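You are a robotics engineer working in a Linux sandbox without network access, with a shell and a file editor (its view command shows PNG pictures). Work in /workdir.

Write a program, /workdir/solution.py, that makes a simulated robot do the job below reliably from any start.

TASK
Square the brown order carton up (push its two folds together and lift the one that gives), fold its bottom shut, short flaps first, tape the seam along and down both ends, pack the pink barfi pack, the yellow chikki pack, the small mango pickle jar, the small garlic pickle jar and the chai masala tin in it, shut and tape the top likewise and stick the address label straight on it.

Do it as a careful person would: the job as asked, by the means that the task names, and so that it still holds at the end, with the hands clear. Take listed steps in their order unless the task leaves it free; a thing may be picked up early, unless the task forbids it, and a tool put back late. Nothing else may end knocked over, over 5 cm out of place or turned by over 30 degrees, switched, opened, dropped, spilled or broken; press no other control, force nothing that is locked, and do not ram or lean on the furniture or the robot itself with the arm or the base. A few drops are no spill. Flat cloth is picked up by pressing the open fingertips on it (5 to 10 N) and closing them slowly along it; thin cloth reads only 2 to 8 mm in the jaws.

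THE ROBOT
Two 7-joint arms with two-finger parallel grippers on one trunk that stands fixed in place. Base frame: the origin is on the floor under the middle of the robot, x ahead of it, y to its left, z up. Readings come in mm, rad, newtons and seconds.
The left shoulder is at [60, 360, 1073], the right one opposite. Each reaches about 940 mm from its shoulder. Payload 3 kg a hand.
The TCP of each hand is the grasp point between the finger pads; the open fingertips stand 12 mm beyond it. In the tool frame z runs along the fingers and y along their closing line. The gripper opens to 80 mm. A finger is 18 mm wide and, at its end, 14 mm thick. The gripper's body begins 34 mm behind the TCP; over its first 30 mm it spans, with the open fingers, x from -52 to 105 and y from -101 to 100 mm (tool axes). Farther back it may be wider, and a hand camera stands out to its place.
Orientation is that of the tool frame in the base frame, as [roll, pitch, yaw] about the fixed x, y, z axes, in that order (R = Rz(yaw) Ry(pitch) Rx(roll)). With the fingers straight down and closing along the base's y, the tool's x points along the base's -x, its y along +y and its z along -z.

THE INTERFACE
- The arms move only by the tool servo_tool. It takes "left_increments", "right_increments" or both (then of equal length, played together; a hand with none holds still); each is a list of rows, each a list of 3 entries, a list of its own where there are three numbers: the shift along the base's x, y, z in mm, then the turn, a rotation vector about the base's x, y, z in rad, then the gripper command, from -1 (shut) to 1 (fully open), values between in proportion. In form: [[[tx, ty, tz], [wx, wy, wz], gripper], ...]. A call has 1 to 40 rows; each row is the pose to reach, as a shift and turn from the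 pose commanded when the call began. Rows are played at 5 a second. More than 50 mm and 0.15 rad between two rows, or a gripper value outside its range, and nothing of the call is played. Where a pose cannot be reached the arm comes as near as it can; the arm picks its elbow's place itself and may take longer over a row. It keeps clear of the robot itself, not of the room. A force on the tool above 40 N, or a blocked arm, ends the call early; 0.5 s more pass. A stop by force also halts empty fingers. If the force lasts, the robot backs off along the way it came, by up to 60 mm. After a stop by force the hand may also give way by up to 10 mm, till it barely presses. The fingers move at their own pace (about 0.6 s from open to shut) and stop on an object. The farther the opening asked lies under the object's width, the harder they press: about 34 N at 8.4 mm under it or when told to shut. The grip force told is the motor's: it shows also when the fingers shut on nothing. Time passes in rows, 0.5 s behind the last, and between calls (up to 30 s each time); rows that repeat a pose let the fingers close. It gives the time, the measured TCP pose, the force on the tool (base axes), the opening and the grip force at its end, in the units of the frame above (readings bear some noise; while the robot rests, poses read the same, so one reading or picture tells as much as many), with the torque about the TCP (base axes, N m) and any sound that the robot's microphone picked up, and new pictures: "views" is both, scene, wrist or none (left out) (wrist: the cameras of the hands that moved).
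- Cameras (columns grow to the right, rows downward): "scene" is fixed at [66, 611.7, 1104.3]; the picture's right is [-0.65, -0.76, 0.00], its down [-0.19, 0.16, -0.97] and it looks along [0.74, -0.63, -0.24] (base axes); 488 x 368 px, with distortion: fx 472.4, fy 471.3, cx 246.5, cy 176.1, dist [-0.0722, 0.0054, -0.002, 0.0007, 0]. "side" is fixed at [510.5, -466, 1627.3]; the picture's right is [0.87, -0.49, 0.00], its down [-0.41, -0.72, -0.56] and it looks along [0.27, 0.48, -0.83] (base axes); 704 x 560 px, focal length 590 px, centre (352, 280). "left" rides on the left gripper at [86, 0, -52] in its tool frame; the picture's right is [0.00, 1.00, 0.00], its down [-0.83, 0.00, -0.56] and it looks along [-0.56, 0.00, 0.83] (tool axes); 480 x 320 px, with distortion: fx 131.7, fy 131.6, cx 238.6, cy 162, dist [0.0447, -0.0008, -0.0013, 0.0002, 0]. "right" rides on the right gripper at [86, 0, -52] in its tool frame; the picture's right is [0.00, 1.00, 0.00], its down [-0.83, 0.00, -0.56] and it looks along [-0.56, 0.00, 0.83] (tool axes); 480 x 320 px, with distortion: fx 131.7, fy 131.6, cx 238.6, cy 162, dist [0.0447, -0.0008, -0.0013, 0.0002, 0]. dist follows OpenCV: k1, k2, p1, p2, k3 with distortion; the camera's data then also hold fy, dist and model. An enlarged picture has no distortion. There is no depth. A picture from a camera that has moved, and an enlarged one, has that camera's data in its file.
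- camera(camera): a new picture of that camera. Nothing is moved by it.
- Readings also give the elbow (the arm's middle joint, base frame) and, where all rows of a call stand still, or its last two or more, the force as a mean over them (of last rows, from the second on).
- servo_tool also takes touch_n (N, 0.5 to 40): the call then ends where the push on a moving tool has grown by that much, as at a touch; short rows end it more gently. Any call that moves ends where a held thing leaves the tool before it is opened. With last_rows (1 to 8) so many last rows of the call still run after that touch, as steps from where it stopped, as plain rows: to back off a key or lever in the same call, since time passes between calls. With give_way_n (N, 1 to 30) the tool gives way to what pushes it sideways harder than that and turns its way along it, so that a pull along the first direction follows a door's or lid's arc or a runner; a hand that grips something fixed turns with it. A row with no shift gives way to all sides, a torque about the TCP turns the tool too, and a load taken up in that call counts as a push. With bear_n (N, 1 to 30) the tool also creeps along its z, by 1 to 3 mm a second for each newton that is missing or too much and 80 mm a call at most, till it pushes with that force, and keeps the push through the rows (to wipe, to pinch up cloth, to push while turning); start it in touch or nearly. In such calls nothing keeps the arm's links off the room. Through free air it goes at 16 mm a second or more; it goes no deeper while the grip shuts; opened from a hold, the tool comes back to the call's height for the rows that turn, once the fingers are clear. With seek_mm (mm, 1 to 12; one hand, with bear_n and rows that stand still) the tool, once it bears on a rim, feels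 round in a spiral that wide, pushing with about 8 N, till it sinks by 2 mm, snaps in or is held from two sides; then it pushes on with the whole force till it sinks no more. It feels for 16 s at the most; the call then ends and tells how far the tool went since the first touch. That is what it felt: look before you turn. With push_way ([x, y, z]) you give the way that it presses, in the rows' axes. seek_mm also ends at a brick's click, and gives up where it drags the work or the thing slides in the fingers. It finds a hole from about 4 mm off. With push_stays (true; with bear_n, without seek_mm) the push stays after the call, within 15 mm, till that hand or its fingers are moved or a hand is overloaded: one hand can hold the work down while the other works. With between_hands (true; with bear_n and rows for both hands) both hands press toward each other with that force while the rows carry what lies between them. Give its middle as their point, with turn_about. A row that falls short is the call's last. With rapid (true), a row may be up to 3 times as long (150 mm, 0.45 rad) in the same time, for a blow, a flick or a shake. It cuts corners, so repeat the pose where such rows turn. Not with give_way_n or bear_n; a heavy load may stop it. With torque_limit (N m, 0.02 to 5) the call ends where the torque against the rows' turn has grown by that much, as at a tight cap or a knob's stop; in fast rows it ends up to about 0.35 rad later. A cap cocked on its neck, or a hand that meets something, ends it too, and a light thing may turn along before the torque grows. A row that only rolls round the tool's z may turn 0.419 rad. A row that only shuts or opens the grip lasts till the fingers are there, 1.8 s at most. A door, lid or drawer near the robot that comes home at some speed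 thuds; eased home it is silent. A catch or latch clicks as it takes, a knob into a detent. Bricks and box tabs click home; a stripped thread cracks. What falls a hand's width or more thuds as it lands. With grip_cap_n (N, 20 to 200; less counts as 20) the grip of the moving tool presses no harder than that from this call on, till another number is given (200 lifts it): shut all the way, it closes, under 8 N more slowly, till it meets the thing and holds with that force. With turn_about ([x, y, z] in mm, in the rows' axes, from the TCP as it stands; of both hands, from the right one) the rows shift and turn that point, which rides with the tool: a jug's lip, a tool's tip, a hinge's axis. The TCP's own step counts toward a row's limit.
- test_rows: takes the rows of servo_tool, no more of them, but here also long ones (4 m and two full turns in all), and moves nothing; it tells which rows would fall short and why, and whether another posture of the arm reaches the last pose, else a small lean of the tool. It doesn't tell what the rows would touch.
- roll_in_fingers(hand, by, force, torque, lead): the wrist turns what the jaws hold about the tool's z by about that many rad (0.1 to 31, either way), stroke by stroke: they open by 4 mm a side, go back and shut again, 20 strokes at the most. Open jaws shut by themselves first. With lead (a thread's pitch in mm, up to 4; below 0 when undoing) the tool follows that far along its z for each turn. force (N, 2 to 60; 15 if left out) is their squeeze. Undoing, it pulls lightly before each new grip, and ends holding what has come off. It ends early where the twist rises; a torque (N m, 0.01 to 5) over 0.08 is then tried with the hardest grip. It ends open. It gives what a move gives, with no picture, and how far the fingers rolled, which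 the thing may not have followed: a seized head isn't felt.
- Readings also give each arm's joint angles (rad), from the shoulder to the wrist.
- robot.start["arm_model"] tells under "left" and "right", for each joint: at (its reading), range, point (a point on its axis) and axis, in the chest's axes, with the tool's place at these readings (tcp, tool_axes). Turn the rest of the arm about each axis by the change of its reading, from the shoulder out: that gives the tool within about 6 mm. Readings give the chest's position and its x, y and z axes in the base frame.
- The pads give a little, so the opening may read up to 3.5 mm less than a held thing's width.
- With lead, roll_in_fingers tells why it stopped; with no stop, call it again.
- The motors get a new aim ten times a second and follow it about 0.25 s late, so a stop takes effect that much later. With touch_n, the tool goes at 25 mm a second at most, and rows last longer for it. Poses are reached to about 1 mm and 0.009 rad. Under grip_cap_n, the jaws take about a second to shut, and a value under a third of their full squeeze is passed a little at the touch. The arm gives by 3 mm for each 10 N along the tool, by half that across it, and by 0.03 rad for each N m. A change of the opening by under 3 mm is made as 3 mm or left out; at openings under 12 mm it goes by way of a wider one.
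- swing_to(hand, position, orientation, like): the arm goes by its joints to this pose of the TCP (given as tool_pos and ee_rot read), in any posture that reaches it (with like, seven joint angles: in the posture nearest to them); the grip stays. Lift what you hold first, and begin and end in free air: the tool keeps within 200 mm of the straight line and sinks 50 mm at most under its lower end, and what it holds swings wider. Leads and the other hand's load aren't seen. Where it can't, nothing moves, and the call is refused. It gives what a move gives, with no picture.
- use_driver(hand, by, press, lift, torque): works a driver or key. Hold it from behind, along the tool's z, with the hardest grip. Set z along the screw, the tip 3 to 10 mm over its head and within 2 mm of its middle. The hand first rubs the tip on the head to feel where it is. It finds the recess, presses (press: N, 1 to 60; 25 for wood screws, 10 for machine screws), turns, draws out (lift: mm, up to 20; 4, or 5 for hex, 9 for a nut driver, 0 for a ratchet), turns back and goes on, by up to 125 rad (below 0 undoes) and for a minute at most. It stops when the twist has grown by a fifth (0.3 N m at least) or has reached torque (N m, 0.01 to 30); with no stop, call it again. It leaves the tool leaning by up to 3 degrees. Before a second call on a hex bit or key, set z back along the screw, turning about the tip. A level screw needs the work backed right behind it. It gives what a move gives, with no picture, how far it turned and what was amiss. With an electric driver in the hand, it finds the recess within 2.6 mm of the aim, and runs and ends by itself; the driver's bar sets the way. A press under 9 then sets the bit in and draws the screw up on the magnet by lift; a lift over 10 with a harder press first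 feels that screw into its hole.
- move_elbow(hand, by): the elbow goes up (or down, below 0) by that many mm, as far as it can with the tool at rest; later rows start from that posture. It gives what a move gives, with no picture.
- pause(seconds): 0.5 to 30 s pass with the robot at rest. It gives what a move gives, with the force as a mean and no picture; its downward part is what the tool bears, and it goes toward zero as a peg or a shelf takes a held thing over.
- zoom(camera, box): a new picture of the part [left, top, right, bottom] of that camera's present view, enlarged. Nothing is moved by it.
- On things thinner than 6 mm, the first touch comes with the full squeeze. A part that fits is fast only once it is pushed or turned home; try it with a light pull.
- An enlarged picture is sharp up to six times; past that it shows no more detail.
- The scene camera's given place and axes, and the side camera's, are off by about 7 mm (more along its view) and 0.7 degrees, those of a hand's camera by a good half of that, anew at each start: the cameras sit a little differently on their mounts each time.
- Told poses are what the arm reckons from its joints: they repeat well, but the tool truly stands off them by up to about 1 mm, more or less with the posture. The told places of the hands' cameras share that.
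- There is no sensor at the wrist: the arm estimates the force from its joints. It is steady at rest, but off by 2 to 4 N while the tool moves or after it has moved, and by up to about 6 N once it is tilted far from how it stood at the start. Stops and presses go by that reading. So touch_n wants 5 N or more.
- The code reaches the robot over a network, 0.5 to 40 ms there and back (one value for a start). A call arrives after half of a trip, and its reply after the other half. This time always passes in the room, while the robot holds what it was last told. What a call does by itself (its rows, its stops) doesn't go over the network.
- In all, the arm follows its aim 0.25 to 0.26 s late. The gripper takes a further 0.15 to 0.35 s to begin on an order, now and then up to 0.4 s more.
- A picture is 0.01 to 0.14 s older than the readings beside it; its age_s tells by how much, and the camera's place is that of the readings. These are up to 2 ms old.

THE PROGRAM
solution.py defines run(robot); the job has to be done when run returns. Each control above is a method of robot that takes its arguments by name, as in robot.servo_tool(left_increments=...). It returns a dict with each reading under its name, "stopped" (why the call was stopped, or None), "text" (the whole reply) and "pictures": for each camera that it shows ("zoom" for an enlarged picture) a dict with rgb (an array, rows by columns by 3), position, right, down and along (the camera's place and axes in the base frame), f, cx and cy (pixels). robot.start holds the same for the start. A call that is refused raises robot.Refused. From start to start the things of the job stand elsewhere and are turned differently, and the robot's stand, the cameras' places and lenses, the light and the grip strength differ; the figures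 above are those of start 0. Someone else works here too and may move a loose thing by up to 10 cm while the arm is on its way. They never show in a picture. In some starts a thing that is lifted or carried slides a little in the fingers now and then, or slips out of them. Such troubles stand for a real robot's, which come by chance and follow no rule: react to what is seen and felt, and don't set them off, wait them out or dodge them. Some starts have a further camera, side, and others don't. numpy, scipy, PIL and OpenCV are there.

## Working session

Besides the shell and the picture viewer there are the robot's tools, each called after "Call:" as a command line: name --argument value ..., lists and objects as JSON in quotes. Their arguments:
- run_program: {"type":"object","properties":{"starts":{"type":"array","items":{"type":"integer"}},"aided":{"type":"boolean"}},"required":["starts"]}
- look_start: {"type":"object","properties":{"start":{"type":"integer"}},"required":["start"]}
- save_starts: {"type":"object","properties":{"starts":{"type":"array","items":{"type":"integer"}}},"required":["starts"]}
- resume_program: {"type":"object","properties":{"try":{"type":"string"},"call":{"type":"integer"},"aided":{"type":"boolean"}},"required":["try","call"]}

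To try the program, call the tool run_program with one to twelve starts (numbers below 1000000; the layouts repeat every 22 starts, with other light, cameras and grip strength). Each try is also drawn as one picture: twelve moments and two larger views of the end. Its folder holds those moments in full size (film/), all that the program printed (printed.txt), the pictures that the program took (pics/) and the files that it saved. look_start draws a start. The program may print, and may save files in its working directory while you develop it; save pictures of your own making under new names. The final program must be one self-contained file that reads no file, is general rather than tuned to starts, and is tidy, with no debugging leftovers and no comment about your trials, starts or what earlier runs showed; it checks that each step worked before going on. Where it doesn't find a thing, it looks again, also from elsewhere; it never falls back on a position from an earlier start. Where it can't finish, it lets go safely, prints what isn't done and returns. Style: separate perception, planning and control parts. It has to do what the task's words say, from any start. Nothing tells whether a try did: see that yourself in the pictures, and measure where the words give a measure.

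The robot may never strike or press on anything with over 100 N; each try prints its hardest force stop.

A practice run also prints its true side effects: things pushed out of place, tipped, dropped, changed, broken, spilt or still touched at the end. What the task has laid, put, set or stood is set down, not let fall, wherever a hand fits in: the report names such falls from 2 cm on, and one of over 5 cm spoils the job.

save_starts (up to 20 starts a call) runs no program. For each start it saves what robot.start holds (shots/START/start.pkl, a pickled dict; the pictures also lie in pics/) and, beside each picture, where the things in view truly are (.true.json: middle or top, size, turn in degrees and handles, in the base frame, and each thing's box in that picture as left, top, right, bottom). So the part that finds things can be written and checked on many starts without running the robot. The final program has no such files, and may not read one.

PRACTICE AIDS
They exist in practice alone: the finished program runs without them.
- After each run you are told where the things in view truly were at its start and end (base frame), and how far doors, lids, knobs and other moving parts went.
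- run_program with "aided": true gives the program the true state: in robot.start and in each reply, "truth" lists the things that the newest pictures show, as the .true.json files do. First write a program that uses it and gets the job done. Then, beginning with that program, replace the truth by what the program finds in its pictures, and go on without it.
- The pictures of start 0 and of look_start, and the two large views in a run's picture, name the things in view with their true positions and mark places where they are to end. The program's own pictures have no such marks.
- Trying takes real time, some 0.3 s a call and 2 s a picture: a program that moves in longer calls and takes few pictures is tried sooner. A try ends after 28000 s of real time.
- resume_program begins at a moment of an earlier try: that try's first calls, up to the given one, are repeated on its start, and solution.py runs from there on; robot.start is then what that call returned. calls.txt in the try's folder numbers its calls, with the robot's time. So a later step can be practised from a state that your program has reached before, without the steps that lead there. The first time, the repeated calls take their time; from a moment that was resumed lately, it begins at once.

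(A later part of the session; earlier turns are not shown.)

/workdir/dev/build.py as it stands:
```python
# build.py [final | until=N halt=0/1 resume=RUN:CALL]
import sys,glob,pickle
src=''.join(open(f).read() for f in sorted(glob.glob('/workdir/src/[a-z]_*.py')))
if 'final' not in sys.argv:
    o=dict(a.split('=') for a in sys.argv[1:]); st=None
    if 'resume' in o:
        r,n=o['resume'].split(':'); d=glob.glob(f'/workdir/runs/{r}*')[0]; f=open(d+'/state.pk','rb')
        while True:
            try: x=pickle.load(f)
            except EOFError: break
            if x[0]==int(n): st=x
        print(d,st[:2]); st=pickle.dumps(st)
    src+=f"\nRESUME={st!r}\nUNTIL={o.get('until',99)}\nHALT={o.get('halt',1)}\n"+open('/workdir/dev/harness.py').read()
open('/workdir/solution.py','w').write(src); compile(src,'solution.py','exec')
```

```bash
cd /workdir; ls; wc -l src/*.py dev/harness.py dev/build.py; cat src/a_head.py src/b_perc.py
```

```text
dev
pics
runs
shots
solution.py
src
start0
  226 src/a_head.py
  199 src/b_perc.py
  131 src/c_find.py
  359 src/d_plan.py
  141 src/e_ctrl.py
  429 src/f_job.py
  113 dev/harness.py
   14 dev/build.py
 1612 total
"""Makes up, packs, seals and labels the brown order carton.

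Lengths are in mm, angles in degrees, forces in N, all in the base frame unless a
carton frame is named (x along the seam away from the robot, y to its left, z up).
The file has four parts: shapes, perception, planning and control; the job comes last.
"""
import itertools
from dataclasses import dataclass, field, replace

import cv2
import numpy as np
from scipy.optimize import least_squares
from scipy.spatial.transform import Rotation

# ======================================================================== shapes

X, Y, Z = np.eye(3)
HANDS = ("left", "right")
SIDE = {"left": 1, "right": -1}

TABLE = 740.0                       # height of the table's top
BOARD = 3.5                         # thickness of the card
HALF_LONG, HALF_WIDE = 120.0, 85.0  # inside of the carton
HALF_HIGH = 50.0                    # middle of the walls to the long flaps' hinges
FLAP = 86.0
FAR, LEFT, NEAR, RIGHT = range(4)   # order of a carton's flaps


class Trouble(Exception):
    """A step didn't go as it should."""


def vec(*values):
    return np.array(values, float)


def unit(v):
    return np.asarray(v, float) / np.linalg.norm(v)


def sind(angle):
    return np.sin(np.radians(angle))


def cosd(angle):
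    return np.cos(np.radians(angle))


def rot(axis, angle):
    return Rotation.from_rotvec(unit(axis) * np.radians(angle)).as_matrix()


def turn_between(a, b):
    """Rotation vector (rad) that takes orientation a to b."""
    return Rotation.from_matrix(b @ a.T).as_rotvec()


def wrap(angle, period=360.0):
    return (angle + period / 2) % period - period / 2


def frame(z, x):
    """Orientation with the given z axis and its x axis as near to x as can be."""
    z = unit(z)
    x = unit(x - z * (x @ z))
    return np.column_stack([x, np.cross(z, x), z])


def block(xs, ys, zs):
    return np.array(list(itertools.product(xs, ys, zs)), float)


def drum(x, y, radius, zs, sides=24):
    angles = np.arange(sides) * 360 / sides
    return np.array([(x + radius * cosd(a), y + radius * sind(a), z) for z in zs for a in angles])


@dataclass
class Pose:
    """Where a hand's TCP is, how the hand is turned, and its opening (None: as it is)."""
    point: np.ndarray
    axes: np.ndarray
    width: float = None

    def shifted(self, shift):
        return replace(self, point=self.point + shift)

    def raised(self, height):
        return self.shifted(height * Z)

    def opened(self, width):
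        return replace(self, width=width)


@dataclass
class Place:
    """A frame on the table: its origin and its turn about the vertical."""
    x: float
    y: float
    yaw: float

    @property
    def xy(self):
        return vec(self.x, self.y)

    @property
    def axes(self):
        return rot(Z, self.yaw)

    def world(self, points):
        return np.asarray(points, float) @ self.axes.T + vec(self.x, self.y, TABLE)

    def local(self, points):
        return (np.asarray(points, float) - vec(self.x, self.y, TABLE)) @ self.axes

    def pose(self, point, axes, width=None, about=(0, 0, 0)):
        """The pose that has the point about (in the tool frame) at that point of this frame."""
        return Pose(self.world(point - axes @ vec(*about)), self.axes @ axes, width)

    def shifted(self, x=0.0, y=0.0, yaw=0.0):
        return Place(*self.world((x, y, 0))[:2], self.yaw + yaw)

    def toward(self, other, share):
        return Place(*(self.xy + (other.xy - self.xy) * share), self.yaw + (other.yaw - self.yaw) * share)

    def off(self, other):
        """Distance to another place; a degree counts as 2 mm."""
        return float(np.hypot(np.linalg.norm(self.xy - other.xy), 2 * (self.yaw - other.yaw)))


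LYING = np.column_stack([Y, Z, X])
STANDING = np.eye(3)
ON_END = rot(Y, 90)


@dataclass
class Carton:
    """The carton, placed by the middle of its walls. Flap angles run from 0 (open) to 90 (shut)."""
    place: Place
    stance: np.ndarray
    skew: float = 90.0              # angle between the walls; about 2 when flat
    upper: np.ndarray = field(default_factory=lambda: np.zeros(4))
    lower: float = 0.0

    def panels(self):
        """Walls and flaps as convex parts, about the middle of the walls."""
        along, across = HALF_LONG * X, HALF_WIDE * vec(-cosd(self.skew), sind(self.skew), 0)
        walls, flaps = [], []
        for side, (middle, half) in enumerate(((along, across), (across, -along),
                                               (-along, -across), (-across, along))):
            way = unit(half)
            out = vec(way[1], -way[0], 0)
            length = np.linalg.norm(half)
            hinge = HALF_HIGH - (0 if side in (LEFT, RIGHT) else BOARD)
            walls.append(middle + block((-length, length), (0, BOARD), (-hinge, hinge)) @ [way, out, Z])
            for end, angle in ((1, self.upper[side]), (-1, self.lower)):
                tip = end * Z * cosd(angle) - out * sind(angle)
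                face = out * cosd(angle) + end * Z * sind(angle)
                sheet = block((BOARD - length, length - BOARD), (0, BOARD), (0, FLAP))
                flaps.append(middle + end * hinge * Z + sheet @ [way, face, tip])
        return np.array(walls + flaps) @ self.stance.T

    def with_flap(self, side, angle):
        return replace(self, upper=np.where(np.arange(4) == side, angle, self.upper))

    @property
    def middle(self):
        """Height of the middle of the walls over the table."""
        return -self.panels()[..., 2].min()

    @property
    def rim(self):
        """Height of the upper long flaps' hinges over the table."""
        return self.middle + HALF_HIGH

    @property
    def top(self):
        """Height of the shut upper flaps over the table."""
        return self.rim + BOARD

    def parts(self):
        panels = self.panels()
        return list(self.place.world(panels - panels[..., 2].min() * Z))


@dataclass(eq=False)
class Thing:
    """A rigid thing on the table: convex parts in its own frame, and the colour it is known by."""
    name: str
    colour: str
    shape: list
    place: Place = None

    @property
    def size(self):
        return np.ptp(np.vstack(self.shape), axis=0)

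    @property
    def is_round(self):
        return len(self.shape[0]) > 8

    def parts(self):
        return [self.place.world(part) for part in self.shape]


def pack(name, colour, length, width, height):
    return Thing(name, colour, [block((-length / 2, length / 2), (-width / 2, width / 2), (0, height))])


def jar(name, colour, height):
    return Thing(name, colour, [drum(0, 0, 27, (0, height))])


def job_things():
    """The goods in the order of packing, the tape gun (about its grip point) and the label."""
    goods = [jar("mango pickle jar", "orange", 43), jar("chai masala tin", "green", 42),
             pack("barfi pack", "pink", 100, 55, 36), pack("chikki pack", "yellow", 90, 50, 30),
             jar("garlic pickle jar", "red", 43)]
    gun = Thing("tape gun", "red", [block((-105, 26), (-11, 11), (18, 40)), drum(84, 27, 54, (5, 53)),
                                    drum(190, -33, 12, (2, 56), 12)])
    label = Thing("address label", "white", [block((-57, 57), (-38, 38), (74.8, 75))])
    return goods, gun, label


def feeder_under(label):
    return Thing("label feeder", "dark", [block((-33, 85), (-60, 60), (0, 75))], label.place)


# ==================================================================== perception

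TABLE_TINT = vec(-0.17, 0.21)       # log(R/G), log(B/G) of the table under white light
COLOURS = {                         # ranges of hue and of saturation in that plane
    "card": ((-88, -42), (0.17, 1.3)),
    "floor": ((-40, -5), (0.17, 0.62)),
    "orange": ((-68, -38), (0.52, 9)),
    "red": ((-28, 9), (0.62, 9)),
    "pink": ((12, 50), (0.45, 9)),
    "green": ((-175, -105), (0.22, 9)),
    "yellow": ((-98, -71), (0.8, 9)),
}


def ramp(value, low, high):
    return np.clip((value - low) / (high - low), 0, 1)


class Camera:
    """What is learnt about a hand's camera: how it sits on its mount, and its colour cast."""

    def __init__(self):
        self.mount = np.zeros(6)    # shift (mm) and turn (degrees) in the camera's own axes
        self.cast = None


class View:
    """One picture with its geometry and its colour classes."""

    def __init__(self, picture, camera):
        self.camera = camera
        self.told_position = np.array(picture["position"], float)
        self.told_axes = np.column_stack([picture[k] for k in ("right", "down", "along")])
        self.focal = vec(picture["f"], picture.get("fy", picture["f"]))
        self.centre = vec(picture["cx"], picture["cy"])
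        self.dist = np.array(picture.get("dist", np.zeros(5)), float)
        self.rgb = np.asarray(picture["rgb"], np.float32)
        logs = np.log(cv2.GaussianBlur(self.rgb, (0, 0), 0.8) + 4)
        tint = logs[..., [0, 2]] - logs[..., 1:2]
        if camera.cast is None:
            blue = (tint[..., 1] - tint[..., 0])[:len(tint) * 5 // 8]
            table = blue > np.percentile(blue, 95) - 0.15
            camera.cast = np.median(tint[:len(blue)][table], axis=0) - TABLE_TINT
        self.tint = (tint - camera.cast).astype(np.float32)
        self.light = logs[..., 1]
        self.maps = {}

    @property
    def position(self):
        return self.told_position + self.told_axes @ self.camera.mount[:3]

    @property
    def axes(self):
        return self.told_axes @ Rotation.from_rotvec(np.radians(self.camera.mount[3:])).as_matrix()

    def project(self, points):
        """Pixels of points; those behind or far beside the camera land outside the picture."""
        local = (np.asarray(points, float) - self.position) @ self.axes
        flat = local[..., :2] / np.maximum(local[..., 2:], 1e-3)
        flat = np.clip(flat, -3, 3)
        x, y = flat[..., 0], flat[..., 1]
        k1, k2, p1, p2, k3 = self.dist
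        r = x * x + y * y
        gain = 1 + r * (k1 + r * (k2 + r * k3))
        bent = np.stack([x * gain + 2 * p1 * x * y + p2 * (r + 2 * x * x),
                         y * gain + p1 * (r + 2 * y * y) + 2 * p2 * x * y], axis=-1)
        return np.where(local[..., 2:] > 1, bent * self.focal + self.centre - 0.5, -1e4)

    def holds(self, pixels, margin=2):
        """Whether pixels lie in the picture and above the hand's own fingers."""
        height, width = self.light.shape
        end = vec(width, min(height, self.centre[1] + 0.33 * self.focal[1]))
        return np.all((pixels > margin) & (pixels < end - 1 - margin), axis=-1)

    @staticmethod
    def read(image, pixels):
        """Image values at an array of pixels; zero outside the picture."""
        flat = pixels.reshape(-1, 2).astype(np.float32)
        rows = -(-len(flat) // 1024)
        grid = np.resize(flat, (rows, 1024, 2))
        values = cv2.remap(image, grid, None, cv2.INTER_LINEAR)
        return values.reshape(rows * 1024, *image.shape[2:])[:len(flat)].reshape(pixels.shape[:-1] + image.shape[2:])

    def shows(self, colour):
        """For each pixel, from 0 to 1, how surely it has that colour."""
        if colour not in self.maps:
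            self.maps[colour] = self._classify(colour).astype(np.float32)
        return self.maps[colour]

    def _classify(self, colour):
        if colour.startswith("not "):
            return 1 - self.shows(colour[4:])
        red, blue = self.tint[..., 0], self.tint[..., 1]
        hue, saturation = np.degrees(np.arctan2(blue, red)), np.hypot(red, blue)
        if colour == "table":
            return ramp(saturation, 0.06, 0.14) * ramp(np.abs(wrap(hue - 129)), 55, 35)
        if colour == "white":
            table = self.shows("table") > 0.9
            level = np.median(self.light[table] if table.any() else self.light)
            return ramp(saturation, 0.2, 0.12) * ramp(self.light - level, 0.05, 0.25)
        (low, high), (least, most) = COLOURS[colour]
        return (ramp(hue, low - 4, low + 4) * ramp(hue, high + 4, high - 4)
                * ramp(saturation, 0.85 * least, 1.15 * least) * ramp(saturation, 1.1 * most, 0.9 * most))


def outline(view, parts, spacing):
    """Points on the outline of convex parts as seen in a view.

    Returns for each point its weights on the parts' stacked corners as (first, second,
    share), its pixel and its outward normal in the picture.
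    """
    eye, corners = view.position, np.vstack(parts)
    shadow = (corners[:, :2] - eye[:2]) * 300 / np.maximum(eye[2] - corners[:, 2:], 5)
    starts = np.cumsum([0] + [len(part) for part in parts])
    rings = [a + cv2.convexHull(shadow[a:b].astype(np.float32), returnPoints=False).ravel()
             for a, b in zip(starts, starts[1:])]
    first, second, share = [], [], []
    for ring in rings:
        for i, j in zip(ring, np.roll(ring, -1)):
            count = int(np.linalg.norm(corners[i] - corners[j]) / spacing + 0.5)
            first += [i] * count
            second += [j] * count
            share += list((np.arange(count) + 0.5) / max(count, 1))
    first, second, share = np.array(first), np.array(second), np.array(share)[:, None]
    points = corners[first] * (1 - share) + corners[second] * share
    tangent = shadow[second] - shadow[first]
    outward = tangent[:, ::-1] * (1, -1) / np.maximum(np.linalg.norm(tangent, axis=1, keepdims=True), 1e-6)
    drop = np.maximum(eye[2] - points[:, 2:], 5)
    here = (points[:, :2] - eye[:2]) * 300 / drop
    free = np.ones(len(points), bool)
    for ring, gap in itertools.product(rings, (0.3, 5.0)):
        edge = np.roll(shadow[ring], -1, axis=0) - shadow[ring]
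        reach = (here + gap * outward)[:, None] - shadow[ring]
        free &= (edge[:, 0] * reach[..., 1] - edge[:, 1] * reach[..., 0] < 0).any(axis=1)
    pixels = view.project(points)
    way = view.project(points + 0.02 * (corners[second] - corners[first])) - pixels
    normals = way[:, ::-1] * (1, -1) / np.maximum(np.linalg.norm(way, axis=1, keepdims=True), 1e-6)
    outside = view.project(points + np.c_[outward, np.zeros(len(points))]) - pixels
    normals *= np.sign((normals * outside).sum(axis=1, keepdims=True))
    keep = free & view.holds(pixels, 5)
    return (first[keep], second[keep], share[keep]), pixels[keep], normals[keep]


def find_edges(view, pixels, normals, inside, outside, reach):
    """Searches along the normals for the step from one colour to the other: offsets, and where found."""
    offsets = np.arange(-np.ceil(reach) - 5, np.ceil(reach) + 5.1, 0.5)
    lines = pixels[:, None] + offsets[:, None] * normals[:, None]
    inner, outer = view.read(view.shows(inside), lines), view.read(view.shows(outside), lines)
    index = np.arange(10, len(offsets) - 10)
    step = (np.minimum(inner[:, index - 4], inner[:, index - 6])
            * np.minimum(outer[:, index + 4], outer[:, index + 6]))
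    best = index[np.argmax(step - 0.25 * np.abs(offsets[index]) / reach, axis=1)]
    rows = np.arange(len(pixels))[:, None]
    aside = normals[:, None, ::-1] * (1, -1)
    rgb = sum(view.read(view.rgb, lines + k * aside) for k in (-1, 0, 1))
    contrast = rgb[rows, best[:, None] - 6] - rgb[rows, best[:, None] + 6]
    contrast = contrast if inside == "white" else contrast - contrast.mean(axis=2, keepdims=True)
    signal = (rgb * contrast).sum(axis=2)
    window = best[:, None] + np.arange(-7, 8)
    slope = signal[rows, window - 1] - signal[rows, window + 1]
    weight = np.maximum(slope - 0.4 * slope.max(axis=1, keepdims=True), 0) + 1e-9
    return (offsets[window] * weight).sum(axis=1) / weight.sum(axis=1), step[rows[:, 0], best - 10] > 0.4


def fit_outline(build, start, spread, views, inside, outside="table", spacing=9, reaches=(14, 7, 3, 2)):
    """Fits the values that build() makes parts from to the outlines in the views.

    Returns the values, their standard errors and the share of the outline that was matched.
    """
    start, spread = np.array(start, float), np.array(spread, float)
    values, errors, matched = start, spread, 0.0
    for reach in reaches:
        parts = build(values)
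        seen, total = [], 0
        for view in views:
            weights, pixels, normals = outline(view, parts, spacing)
            if len(pixels):
                scale = view.focal[0] / np.linalg.norm(np.vstack(parts).mean(axis=0) - view.position)
                offsets, found = find_edges(view, pixels, normals, inside, outside, max(2, reach * scale))
                edges = pixels + offsets[:, None] * normals
                seen.append((view, [w[found] for w in weights], edges[found], normals[found], max(0.5, scale * reach / 4)))
                total += len(pixels)

        def misfit(v):
            corners = np.vstack(build(v))
            gaps = [((view.project(corners[i] * (1 - t) + corners[j] * t) - edges) * normals).sum(axis=1) / noise
                    for view, (i, j, t), edges, normals, noise in seen]
            gaps = np.concatenate(gaps + [[]])
            return np.r_[np.sign(gaps) * np.sqrt(np.log1p(gaps ** 2)), (v - start) / spread]

        result = least_squares(lambda v: misfit(values + v), np.zeros(len(values)), max_nfev=12,
                               x_scale=np.minimum(spread, 3), diff_step=None)
        values = values + result.x
        errors = np.sqrt(np.diag(np.linalg.inv(result.jac.T @ result.jac)))
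        matched = np.sum(np.abs(result.fun[:-len(values)]) < 1.3) / max(total, 1)
    build(values)
    return values, errors, matched
```

```bash
cd /workdir; cat src/c_find.py
```

```text
def evidence(views, colour, points):
    """How well points show a colour, as the mean over the views that hold them."""
    total, count = 0.0, 0.0
    for view in views:
        pixels = view.project(points)
        held = view.holds(pixels)
        total, count = total + held * view.read(view.shows(colour), pixels), count + held
    return total / np.maximum(count, 1)


def search(views, marks, around, spans, step, turn):
    """The place near a given one where the marks, (colour, points, weight) each, are seen best."""
    for steps in ((step, step, turn), (step / 3, step / 3, turn / 3)):
        xs, ys, yaws = (np.arange(-int(span / s), int(span / s) + 1) * s for span, s in zip(spans, steps))
        shifts = block(xs, ys, [0])
        scores = np.array([sum(weight * evidence(views, colour, around.shifted(yaw=yaw).world(points) + shifts[:, None]).mean(axis=1)
                               for colour, points, weight in marks) for yaw in yaws])
        scores -= 1e-4 * (np.linalg.norm(shifts, axis=1) + np.abs(yaws)[:, None])
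        i, j = np.unravel_index(np.argmax(scores), scores.shape)
        around = Place(*(around.xy + shifts[j, :2]), around.yaw + yaws[i])
        spans = (step, step, min(turn, spans[2]))
    return around, scores[i, j]


def border(half_x, half_y, height, count=4):
    """Points along a level rectangle."""
    along = np.linspace(-1, 1, count)
    return np.unique(np.vstack([block(along, (-1, 1), [1]), block((-1, 1), along, [1])]), axis=0) * (half_x, half_y, height)


def marks_of(thing):
    """Where a thing shows its colour from above, and where beside it that colour ends."""
    top = np.vstack(thing.shape)[:, 2].max()
    if len(thing.shape) > 1:
        return [("red", block(np.linspace(-100, 15, 7), [0], [40]), 0.4), ("red", drum(84, 27, 28, [53], 8), 0.3),
                ("orange", drum(84, 27, 46, [53], 8), 0.3), ("red", block((-90, -50), (-32, 32), [40]), -0.5)]
    if thing.is_round:
        return [(thing.colour, np.vstack([drum(0, 0, r, [top], 8) for r in (13, 22)]), 1.0),
                (thing.colour, drum(0, 0, 42, [top], 12), -1.0)]
    x, y = thing.size[:2] / 2
    return [(thing.colour, border(x - 5, y - 5, top, 5), 1.0), (thing.colour, border(x + 12, y + 12, top, 5), -0.8)]


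def find_thing(views, thing, around, spans):
    """The place of a thing within the spans (x, y, yaw) about a place, or None."""
    spans = (*spans[:2], 0 if thing.is_round and len(thing.shape) == 1 else spans[2])
    place, score = search(views, marks_of(thing), around, spans, 12, 12)
    if score < 0.3:
        return None
    colours = ("white", "not white") if thing.colour == "white" else ("not table", "table")
    values, errors, matched = fit_outline(lambda v: replace(thing, place=Place(*v)).parts(),
                                          (place.x, place.y, place.yaw), (8, 8, 6 if spans[2] else 0.1),
                                          views, *colours, spacing=5, reaches=(8, 4, 2))
    return Place(*values) if matched > 0.35 and errors[:2].max() < 2 else None


def find_packed(views, thing, around):
    """The place of one of the goods on the carton's floor, or None."""
    lifted = replace(thing, shape=[part + 2 * BOARD * Z for part in thing.shape])
    place, score = search(views, marks_of(lifted), around, (100, 60, 0), 9, 12)
    return place if score > 0.3 else None


def carton_marks(carton):
    """Points spread over the carton's panels, in its place's frame."""
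    corners = carton.place.local(np.array(carton.parts())).reshape(-1, 2, 2, 2, 3).mean(axis=2)
    shares = np.array([(1 - s, s) for s in (0.06, 0.5, 0.94)])
    points = np.einsum("ia,jb,pabk->pijk", shares, shares, corners).reshape(-1, 3)
    return [("card", points, 1.0), ("table", points, -0.5)]


def calibrate(views, cameras):
    """Finds the flat carton in views of both hands, and with it how their cameras sit."""
    flat = Carton(Place(700, -40, 0), LYING, skew=2)
    place, score = search(views, carton_marks(flat), flat.place, (160, 160, 30), 20, 6)

    def build(values):
        for camera, mount in zip(cameras, values[3:].reshape(-1, 6)):
            camera.mount = mount
        return replace(flat, place=Place(*values[:3])).parts()

    values, _, matched = fit_outline(build, np.r_[place.x, place.y, place.yaw, np.zeros(12)],
                                     [30, 30, 8] + [3, 3, 3, 0.4, 0.4, 0.4] * 2, views, "card",
                                     reaches=(20, 12, 6, 3, 2))
    return replace(flat, place=Place(*values[:3])) if score > 0.6 and matched > 0.55 else None


def cover(views, carton):
    """Area of card less area of anything else, in pixels, that the carton would hide in the views."""
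    total = 0.0
    for view in views:
        mask = np.zeros(view.light.shape, np.uint8)
        for pixels in view.project(np.array(carton.parts())):
            if pixels.min() > -5e3:
                cv2.fillConvexPoly(mask, cv2.convexHull((pixels * 8).astype(np.int32)), 1, shift=3)
        rows = int(view.centre[1] + 0.33 * view.focal[1])
        total += (2 * view.shows("card")[:rows] - 1)[mask[:rows] > 0].sum()
    return total


def swing_flaps(views, carton):
    """The carton with each upper flap at the angle at which it covers the card in the views best."""
    for side in range(4):
        angles = np.r_[carton.upper[side], np.arange(-40, 91, 5)]
        scores = [cover(views, carton.with_flap(side, angle)) - abs(angle - angles[0]) for angle in angles]
        carton = carton.with_flap(side, angles[np.argmax(scores)])
    return carton


def find_carton(views, expected):
    """The carton as it is, starting from how it is expected; None where it doesn't look like that."""
    loose_flaps, loose_walls = expected.stance is STANDING, expected.stance is LYING and expected.skew > 10
    place, score = search(views, carton_marks(expected), expected.place, (130, 130, 18), 16, 6)
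    carton = replace(expected, place=place)
    spread = [10, 10, 5, 6 if loose_walls else 0.3] + [10 if loose_flaps else 1] * 4

    def build(values):
        return replace(expected, place=Place(*values[:3]), skew=values[3], upper=values[4:])

    def refine(start, reaches):
        values, errors, matched = fit_outline(
            lambda v: build(v).parts(), np.r_[start.place.xy, start.place.yaw, start.skew, start.upper],
            spread, views, "card", "not card", reaches=reaches)
        return build(values), errors, matched

    for reaches in ((16, 8, 4), (5, 3, 2)):
        carton, errors, matched = refine(carton, reaches)
        carton = swing_flaps(views, carton) if loose_flaps else carton
    return carton if score > 0.5 and matched > 0.45 and errors[:3].max() < 1.5 else None
```

```bash
cd /workdir; cat src/d_plan.py src/e_ctrl.py
```

```text
# ====================================================================== planning
# A station is a dict of poses, by hand, that are to be reached at the same time.

TIPS = (0, 0, 12)                   # the fingertips in the tool frame
LENS = (86, 0, -52)                 # the hand's camera
ROLLER = (-190, -33, -2)            # the roller of the tape gun when it is held
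DOWN = frame(-Z, -X)                # fingers down, camera toward the robot
CAMERA_LEFT, CAMERA_RIGHT = rot(Z, -90) @ DOWN, rot(Z, 90) @ DOWN
TABLE_TOP = Place(0, 0, 0)
REST = {"left": TABLE_TOP.pose((520, 300, 340), CAMERA_LEFT), "right": TABLE_TOP.pose((520, -380, 340), CAMERA_RIGHT)}
LANE = 29.5                         # how far off the seam a hand fits in the carton, camera and all
LABEL_ASIDE = -43                   # the label goes beside the tape
HAND_BODY = np.vstack([
    block((-19, 0, 19), np.linspace(-100, 100, 15), (-34, -58, -83, -108)),
    block((-52, -29), (-17, 17), (-44, -80)),
    [(x, y, z) for x, z in ((100, -51), (113, -70), (93, -84), (80, -64)) for y in (-12, 12)],
    drum(0, 0, 45, (-110, -145, -180, -215, -250), 12)])


def hand_points(pose):
    half = (80 if pose.width is None else pose.width) / 2
    fingers = [(x, side * (half + y), z) for side in (-1, 1) for x in (-9, 9)
               for y, z in ((0, 12), (14, 12), (14, -6), (26, -25))]
    return np.vstack([fingers, HAND_BODY]) @ pose.axes.T + pose.point


def footprint(carton, place):
    half = carton.panels().reshape(-1, 3).max(axis=0)
    return place.world(border(half[0], half[1], 0, 15))


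def as_thing(carton, place):
    """The carton at a place as one solid block."""
    corners = carton.panels().reshape(-1, 3)
    half, height = corners.max(axis=0), np.ptp(corners[:, 2])
    return Thing("carton", "card", [block((-half[0], half[0]), (-half[1], half[1]), (0, height))], place)


def clearance(points, things):
    """Least distance from points to the things, each part of which counts as a solid column."""
    points, least = points[points[:, 2] < TABLE + 300], 100.0
    for thing in things if len(points) else ():
        local = thing.place.local(points)
        for part in thing.shape:
            low, high = part.min(axis=0), part.max(axis=0)
            away, half = np.abs(local - (low + high) / 2)[:, :2], (high - low)[:2] / 2
            if len(part) > 8:
                beside = np.linalg.norm(away, axis=1) - half[0]
            else:
                beside = (away - half).max(axis=1)
            least = min(least, np.maximum(beside, local[:, 2] - high[2]).min())
    return least


def reach_to_spare(hand, pose):
    """How much farther the arm could stretch."""
    fingers = pose.axes[:, 2]
    wrist = pose.point - 207 * fingers - vec(60, 360 * SIDE[hand], 1073)
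    return 700 - np.linalg.norm(wrist - 88 * unit(wrist - fingers * (wrist @ fingers)))


def room(stations, things):
    """The least that is to spare at these stations, in reach or to the things."""
    poses = [entry for station in stations for entry in station.items()]
    return min(min(reach_to_spare(*entry) for entry in poses) + 5,
               clearance(np.vstack([hand_points(pose) for _, pose in poses]), things))


def choose(options, room_of, enough=10):
    """The first option that has room enough, else the one with the most."""
    best, most = None, -np.inf
    for option in options:
        spare = room_of(option)
        if spare >= enough:
            return option
        if spare > most:
            best, most = option, spare
    if most < 0:
        raise Trouble("there is no room for the hands")
    return best


def places(xs, ys, yaws, near):
    """A grid of places, those nearest to a given one first."""
    return sorted((Place(*values) for values in block(xs, ys, yaws)), key=near.off)


def looking(target, heading, back, height):
    """The pose from which the camera sees a target along a heading, from so far back and so high over it."""
    place = Place(target[0], target[1], heading)
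    pitch = np.degrees(np.arctan2(back, height)) - 17
    return place.pose((-back, 0, target[2] - TABLE + height), rot(Y, -pitch) @ DOWN, about=LENS)


def survey_stations(higher):
    """Views of the whole table from both hands."""
    spots = (((600, 280, 320, 0), (600, -60, 290, 0)), ((690, 300, 320, -90), (700, -60, 220, 170)),
             ((680, 120, 260, -90), (690, -230, 260, 90)), ((700, -20, 220, -180), (650, -400, 310, 0)),
             ((600, 0, 290, 0), (790, -330, 310, 0)))
    return [{hand: TABLE_TOP.pose(spot[:3], rot(Z, spot[3]) @ DOWN).raised(higher) for hand, spot in zip(HANDS, pair)}
            for pair in spots]


def carton_views(carton):
    """Stations from which both hands see the carton: the usual one, then others."""
    top = np.vstack(carton.parts())[:, 2].max()
    middle = vec(*carton.place.xy, (TABLE + top) / 2)
    height = max(top + 200, TABLE + 330) - middle[2]
    return [{"left": looking(middle, -76 + turn, 230, height + lift), "right": looking(middle, 99 + turn, 228, height + lift)}
            for turn, lift in ((0, 0), (25, 40), (-15, 80))]


def thing_views(thing, higher):
    """Poses from which a hand sees a thing: the goods from straight above, the rest from two sides."""
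    corners = np.vstack(thing.parts())
    top = vec(*(corners.min(axis=0) + corners.max(axis=0))[:2] / 2, corners[:, 2].max())
    sights = {"tape gun": ((0, 120, 220), (70, 90, 220)), "address label": ((0, 160, 170), (50, 140, 190))}
    return [looking(top, heading, back, height + higher) for heading, back, height in sights.get(thing.name, [(180, 0, 200)])]


def folds_pushed(base, angle, gap=0):
    """Both hands at the folds of the lying carton, whose lower wall is at base, with its walls at that angle."""
    def ease(angles, values):
        return np.interp(angle, angles, values)

    press = ease((2, 10, 20, 35, 90), (14, 11, 5, 1.5, 1)) - gap
    heave = ease((12, 30, 65, 80), (0, 1.8, 1.8, 0))
    fold = HALF_LONG * Y + rot(X, -heave) @ vec(0, -2 * (HALF_LONG + HALF_WIDE * cosd(angle)) - BOARD * sind(angle),
                                                BOARD + 2 * HALF_WIDE * sind(angle))
    lean = ease((40, 65), (0, 14))
    axes = rot(X, -lean) @ CAMERA_LEFT
    tip, stub = axes @ vec(-9, 0, 12), axes @ vec(-52, 0, -44)
    height = 2 + 18 * sind(lean) - tip[2] + ease((72, 85), (0, 6))
    slant = angle + heave
    aside = max(ease((2, 45), (-1.5, 2.5)) - tip[1],
                (BOARD - (height + stub[2] - BOARD) * cosd(slant)) / sind(slant) - stub[1])
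    return {"left": base.pose((0, HALF_LONG + aside - press, height), axes, 48),
            "right": base.pose(fold + vec(0, press - 9, ease((2, 30), (4.5, 3))), CAMERA_RIGHT, 48)}


def wall_pushed(base, angle, below):
    """The right hand on the rising end wall of the lying carton, so far below its upper fold."""
    arm = 2 * HALF_WIDE - below
    point = vec(0, 2 - HALF_LONG - arm * cosd(angle) - BOARD * sind(angle), BOARD + arm * sind(angle))
    return base.pose(point, rot(X, 10) @ CAMERA_RIGHT, about=(-9, 0, 12))


def upper_wall_led(base, angle, press=4):
    """The left hand on the upper wall of the lying carton, with its walls at that angle."""
    point = vec(0, 50 - 2 * HALF_WIDE * cosd(angle), 2 * BOARD + (2 * HALF_WIDE - press) * sind(angle))
    return base.pose(point, CAMERA_LEFT, 48, TIPS)


def base_of(carton):
    return carton.place.shifted(0, HALF_WIDE * cosd(carton.skew))


def clamp(carton, target, grip, share, gap=0, lift=0):
    """Both hands holding the carton between them, that share through a quarter turn that ends at target.

    The grip point is given from the carton's middle; the top turns away from the robot.
    """
    corners = carton.panels().reshape(-1, 3)
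    half = (HALF_LONG if carton.stance is LYING else HALF_WIDE) - 3 + gap
    turn = rot(Y, 90 * share)
    point = turn @ grip + (lift - (corners @ turn.T)[:, 2].min()) * Z
    place = carton.place.toward(target, share)
    return {hand: place.pose(point + side * half * Y, turn @ frame(-side * Y, -X), 40, TIPS) for hand, side in SIDE.items()}


def turn_room(carton, target, grip, things):
    stations = [clamp(carton, target, grip, share, gap, lift)
                for share, gap, lift in ((0, 18, 0), (0, 0, 0), (0.15, 0, 12), (0.3, 0, 12), (0.6, 0, 12), (1, 18, 0))]
    return room(stations, things)


STAND_GRIP, FLIP_GRIPS = vec(0, 0, 42), (vec(0, 0, -5), vec(-38, 0, 0))


def plan_standing(carton, things):
    """Where to stand the squared carton up."""
    options = places((660, 675, 690), (-110, -95, -80, -65, -50), (0,), Place(690, -65, 0))
    return choose(options, lambda target: turn_room(carton, target, STAND_GRIP, things))


def drag_way(start, target):
    """First along x, then to the side."""
    return [replace(start, x=target.x), target]


def plan_squaring(carton, things, may_drag):
    """Where to square the flat carton up, and how far to slide it to the right on the way."""
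    def room_at(place):
        base = base_of(replace(carton, place=place))
        corner, _ = drag_way(carton.place, place)
        swept = [footprint(carton, between) for between in (corner, corner.toward(place, 0.5), place)]
        return min(room([folds_pushed(base, carton.skew, 24), folds_pushed(base, max(40, carton.skew))], things),
                   clearance(np.vstack(swept), [thing for thing in things if thing.colour != "white"]) + 6)

    def room_slid(place, slide):
        base = base_of(replace(carton, place=place)).shifted(0, -slide)
        stations = [folds_pushed(base, angle) for angle in (40, 52, 65, 90)] + [{"left": upper_wall_led(base, 131)}]
        return min(room(stations, things), turn_room(Carton(base, LYING), Place(680, base.y, 0), STAND_GRIP, things))

    def slides(place):
        return sorted(np.arange(0, 171, 12), key=lambda slide: abs(place.y + HALF_WIDE - slide + 70))[:7]

    def room_in_all(place):
        spare = room_at(place)
        return spare if spare < 0 else min(spare, max(room_slid(place, slide) for slide in slides(place)))

    options = [carton.place]
    if may_drag:
        options += places(np.arange(592, 701, 18), np.arange(-100, -19, 16), (-12, -6, 0), replace(carton.place, yaw=0))
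    place = choose(options, room_in_all)
    return place, choose(slides(place), lambda slide: room_slid(place, slide), 14)


def flap_edge(angle, half, slip):
    """Fingertips on the edge of a flap at that angle: how far from the carton's middle, how high over the hinge."""
    arm = FLAP - np.interp(angle, (30, 70), (2.5, 0))
    return (half - arm * sind(angle) + BOARD * (cosd(angle) - 0.5) + np.interp(angle, (60, 90), (0, slip)),
            arm * cosd(angle) + BOARD * sind(angle))


def on_short_flap(carton, side, angle):
    out, up = flap_edge(angle, HALF_LONG, 6) if angle <= 90 else (42, (BOARD + 64 * cosd(angle)) / sind(angle))
    lean = np.interp(angle, (20, 60), (12, 0)) if side == FAR else 0
    point = vec(out if side == FAR else -out, LANE - 9, carton.rim - BOARD + up)
    return carton.place.pose(point, rot(X, lean) @ CAMERA_RIGHT, 0, (9, 0, 12))


def on_long_flap(carton, side, angle):
    out, up = flap_edge(angle, HALF_WIDE, 12)
    sign, lean, axes = (1, 35, CAMERA_LEFT) if side == LEFT else (-1, 20, CAMERA_RIGHT)
    up += 9 * sind(lean) * np.interp(angle, (0, 60), (0.6, 1))
    return carton.place.pose((0, sign * out, carton.rim + up), rot(X, -sign * lean) @ axes, 80, TIPS)


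def pinching(carton, place):
    """The right hand on the upright right long flap of a carton at that place."""
    return place.pose((0, -HALF_WIDE - BOARD / 2, carton.rim + FLAP - 16), rot(Z, 180) @ DOWN)


def taping(carton, x, z, angle):
    """The right hand with the gun's roller at x along the seam and z over it; the gun rises at that angle."""
    return carton.place.pose((x, 0, carton.top + z), frame(Y, vec(cosd(angle), 0, sind(angle))), about=ROLLER)


def plan_work_place(upright, things, drift=0):
    """A place where the carton can be taped and turned over and, if upright, packed.

    Folding draws it toward the robot by about drift.
    """
    def room_at(place):
        carton = Carton(place.shifted(-drift), STANDING, lower=90 * upright)
        stations = [{"right": taping(carton, 144, -55, 70)}, {"right": on_short_flap(carton, FAR, 0)}][:1 + upright]
        if upright:
            stations += [{"left": carton.place.pose((35, -LANE, 30), CAMERA_LEFT)}]
            before = Carton(place, ON_END, upper=np.full(4, 90))
        else:
            before = replace(carton, upper=np.full(4, 90))
        return min(room(stations, things), turn_room(before, before.place, FLIP_GRIPS[upright], things),
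                   clearance(footprint(carton, place), things) - 15)

    best = Place(670 + drift, -62, -20)
    return choose(places(best.x + np.arange(-20, 11, 5), best.y + np.arange(-32, 17, 8), (-24, -20), best), room_at)


def grip_height(thing):
    return max(thing.size[2] - 18, thing.size[2] / 2) + TIPS[2]


def grasping(thing, place, turn, pitch=0, offset=0):
    """The left hand about one of the goods at a place: turned about the vertical, then pitched away from the robot."""
    return place.pose((offset, 0, grip_height(thing)), rot(Y, -pitch) @ rot(Z, turn) @ DOWN, thing.size[1] + 22)


def plan_grasp(thing, others, pitches):
    """How to take one of the goods, with the first of the pitches that does: place, turn, pitch and offset."""
    if thing.is_round:
        options = [(replace(thing.place, yaw=yaw), turn, pitch, 0) for pitch in pitches
                   for yaw in (0, -30, 30, -60, 60, -90) for turn in ((0,) if pitch else (-180, 0))]
    else:
        options = [(thing.place, turn, pitch, offset) for pitch in pitches
                   for offset in ((0, -15) if pitch else (0,)) for turn in (-180, 0)]

    def room_for(option):
        pose = grasping(thing, *option)
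        return min(room([{"left": pose}, {"left": pose.raised(60)}], others), hand_points(pose)[:, 2].min() - TABLE)

    return choose(options, room_for, 8)


def plan_stopover(thing, grasp, others):
    """A free place, nearer to the robot, for a pack that can't be taken from straight above."""
    def room_at(place):
        outline_points = place.world(border(*thing.size[:2] / 2, 0, 6))
        stations = [{"left": grasping(thing, place, *grasp[1:])}, {"left": grasping(thing, place, -180)}]
        return min(room(stations, others), clearance(outline_points, others))

    options = places(np.arange(640, 801, 20), np.arange(220, 401, 20), (0,), replace(thing.place, x=760))
    return choose(options, room_at, 14)


@dataclass
class Slot:
    """Where one of the goods is set down in the carton; one set down off the middle is pushed to that end."""
    x: float
    side: int                       # 1 left of the seam, -1 right of it
    lean: float = 0

    @property
    def y(self):
        return self.side * (LANE + 52 * (1 - cosd(self.lean)) + 44 * sind(self.lean))

    def pose(self, carton, x, z, width=None, roll=0, inward=0):
        axes = rot(Y, roll) @ rot(X, self.side * self.lean) @ (CAMERA_RIGHT if self.side > 0 else CAMERA_LEFT)
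        return carton.place.pose((x, self.y - self.side * inward, z), axes, width)

    def way_in(self, carton):
        """Down between the flaps, swerving so that neither side of the hand lands on an edge."""
        swerves = ((250, -6), (155, -6), (135, 4), (100, 0)) if self.lean else ((250, 8), (138, 8), (120, 0))
        return [self.pose(carton, 0, z, inward=inward) for z, inward in swerves]


def plan_packing(goods):
    """The goods in order, each with its slot: two jars at the near end, the barfi at the far one, the rest between."""
    jars = sorted((thing for thing in goods if thing.is_round), key=lambda thing: -thing.place.x)
    packs = sorted((thing for thing in goods if not thing.is_round), key=lambda thing: -thing.size[0])
    return list(zip(jars[:2] + packs + jars[2:],
                    (Slot(-17, -1), Slot(-17, 1), Slot(17, -1), Slot(0, 1), Slot(0, -1, 20))))


def gun_grasp(gun):
    return gun.place.pose((0, 0, 27), DOWN, 52)


def label_held(place, point, pitch, width=None):
    """The right hand with its fingers one above the other and their tips at a point."""
    return place.pose(point, frame(vec(cosd(pitch), 0, -sind(pitch)), -Y), width, TIPS)


def label_grasp(label):
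    return label_held(label.place, (-43, 0, 85), 38, 40)


def plan_labelling(carton, label, things):
    """A place for the shut carton that leaves the way to the label free."""
    grasp = label_grasp(label)
    way = [grasp.shifted(-back * grasp.axes[:, 2]) for back in (0, 25, 50)]

    def room_at(place):
        return min(clearance(np.vstack([hand_points(pose) for pose in way]), [as_thing(carton, place)]),
                   clearance(footprint(carton, place), things))

    return choose([carton.place] + places((650, 670), np.arange(-60, 101, 20), (-12, 0), carton.place), room_at, 15)


# ======================================================================= control

CLEAR = TABLE + 320                 # a hand this high passes over everything


def lean_and_yaw(hand, axes):
    """An orientation as the lean of the fingers (rad, about x and y) and a yaw within the wrist's range."""
    axis = np.cross(-Z, axes[:, 2])
    lean = axis * np.arctan2(np.linalg.norm(axis), -axes[2, 2]) / max(np.linalg.norm(axis), 1e-9)
    upright = Rotation.from_rotvec(-lean).as_matrix() @ axes @ DOWN.T
    middle = -75 if hand == "left" else 35
    return np.r_[lean[:2], middle + wrap(np.degrees(np.arctan2(upright[1, 0], upright[0, 0])) - middle)]


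def turning(hand, start, end):
    """The orientation at each share of a turn that the wrist can make, and the angle that it covers."""
    direct = turn_between(start, end)
    first, last = lean_and_yaw(hand, start), lean_and_yaw(hand, end)

    def at(share):
        if np.linalg.norm(direct) < 0.5:
            return Rotation.from_rotvec(share * direct).as_matrix() @ start
        values = first + share * (last - first)
        return Rotation.from_rotvec(values * (1, 1, 0)).as_matrix() @ rot(Z, values[2]) @ DOWN

    return at, 10 * np.degrees(max(np.linalg.norm(turn_between(at(k / 10), at(k / 10 + 0.1))) for k in range(10)))


class Arms:
    """Moves the hands through poses in the base frame, and takes their pictures."""

    def __init__(self, robot):
        self.robot, self.reply = robot, robot.start
        self.aim = {hand: self.pose(hand) for hand in HANDS}
        self.adrift = set()         # hands whose commanded pose is only roughly known
        self.cameras = {hand: Camera() for hand in HANDS}
        self.heard = ""

    def pose(self, hand):
        return Pose(vec(*self.reply[hand + "_tool_pos"]),
                    Rotation.from_euler("xyz", self.reply[hand + "_ee_rot"]).as_matrix(), self.width(hand))

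    def width(self, hand):
        return self.reply[hand + "_width"]

    def force(self, hand):
        return vec(*self.reply[hand + "_force"])

    def torque(self, hand):
        return vec(*self.reply[hand + "_wrist_torque"])

    def view(self, hand):
        return View(self.robot.camera(camera=hand)["pictures"][hand], self.cameras[hand])

    def wait(self, seconds):
        self.reply = self.robot.pause(seconds=seconds)

    def rows(self, stations, step, turn):
        """The stations with as many more between them as the steps ask for."""
        rows, last = [], self.aim
        for station in stations:
            turns = {hand: turning(hand, last[hand].axes, pose.axes) for hand, pose in station.items()}
            count = max(1, *(int(np.ceil(max(np.linalg.norm(pose.point - last[hand].point) / step, turns[hand][1] / turn) - 1e-6))
                             for hand, pose in station.items()))
            rows += [{hand: Pose(last[hand].point + share * (pose.point - last[hand].point), turns[hand][0](share),
                                 last[hand].width if pose.width is None else pose.width)
                      for hand, pose in station.items()} for share in np.arange(1, count + 1) / count]
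            last = rows[-1]
        return rows

    def play(self, stations, step=40, turn=8, hold=0, **options):
        """Goes through stations. Returns whether a touch that was asked for ended the move."""
        rows = self.rows(stations, step, turn)
        rows += rows[-1:] * hold
        for first in range(0, len(rows), 40):
            batch = rows[first:first + 40]
            increments = {hand + "_increments": [[(row[hand].point - self.aim[hand].point).tolist(),
                                                  turn_between(self.aim[hand].axes, row[hand].axes).tolist(),
                                                  float(np.clip(row[hand].width / 40 - 1, -1, 1))] for row in batch]
                          for hand in batch[0]}
            self.reply = self.robot.servo_tool(**increments, **options)
            self.aim.update(batch[-1])
            self.heard += "".join(line for line in self.reply["text"].splitlines() if line.startswith("heard"))
            stopped, short = self.reply["stopped"], "out of reach" in self.reply["text"]
            missed = short and any(np.linalg.norm(self.pose(hand).point - self.aim[hand].point) > 8 for hand in batch[0])
            if stopped or missed or "bear_n" in options:
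                self.adrift.update(batch[0])
                self.take_as_aim(batch[0])
            if stopped and "as was asked" in stopped:
                return True
            if stopped or missed:
                raise Trouble(stopped or "a pose is out of reach")
        return False

    def take_as_aim(self, hands):
        for hand in hands:
            self.aim[hand] = self.pose(hand).opened(self.aim[hand].width)

    def go(self, hand, *poses, **options):
        return self.play([{hand: pose} for pose in poses], **options)

    def grip(self, hand, width, **options):
        self.go(hand, self.aim[hand].opened(width), hold=4, **options)
        return self.width(hand)

    def lift(self, hands, height):
        """Raises hands into free air, where their commanded poses can be read off again."""
        station = {hand: self.aim[hand].raised(max(0, height - self.aim[hand].point[2])) for hand in hands}
        lost = self.adrift & set(hands)
        if lost or any(self.aim[hand].point[2] < height - 1 for hand in hands):
            self.play([station], hold=2 * bool(lost))
        self.take_as_aim(lost)
        self.adrift -= lost

    def travel(self, station, height=CLEAR, **options):
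        """Goes up, across and down to a station."""
        self.lift(station, height)
        above = {hand: pose.raised(max(0, height - pose.point[2])) for hand, pose in station.items()}
        self.play([above, station], **options)

    def rest(self, *hands):
        self.travel({hand: REST[hand] for hand in hands})

    def bear(self, hand, force, *poses, **options):
        """Presses down with a force, through poses if any are given."""
        self.go(hand, self.aim[hand], hold=6, bear_n=force, push_way=[0, 0, -1], **options)
        if poses:
            level = self.aim[hand].point[2]
            self.go(hand, *(pose.raised(level - pose.point[2]) for pose in poses),
                    step=8, turn=2, hold=1, bear_n=force, push_way=[0, 0, -1])

    def feel(self, hand, pose_at, values, sense, level):
        """Steps through the poses for some values till what is sensed has grown by level; returns that value."""
        before = sense()
        for value in values:
            self.go(hand, pose_at(value), step=3, hold=2)
            if sense() - before >= level:
                return value
        raise Trouble("the tape gun met nothing")
```

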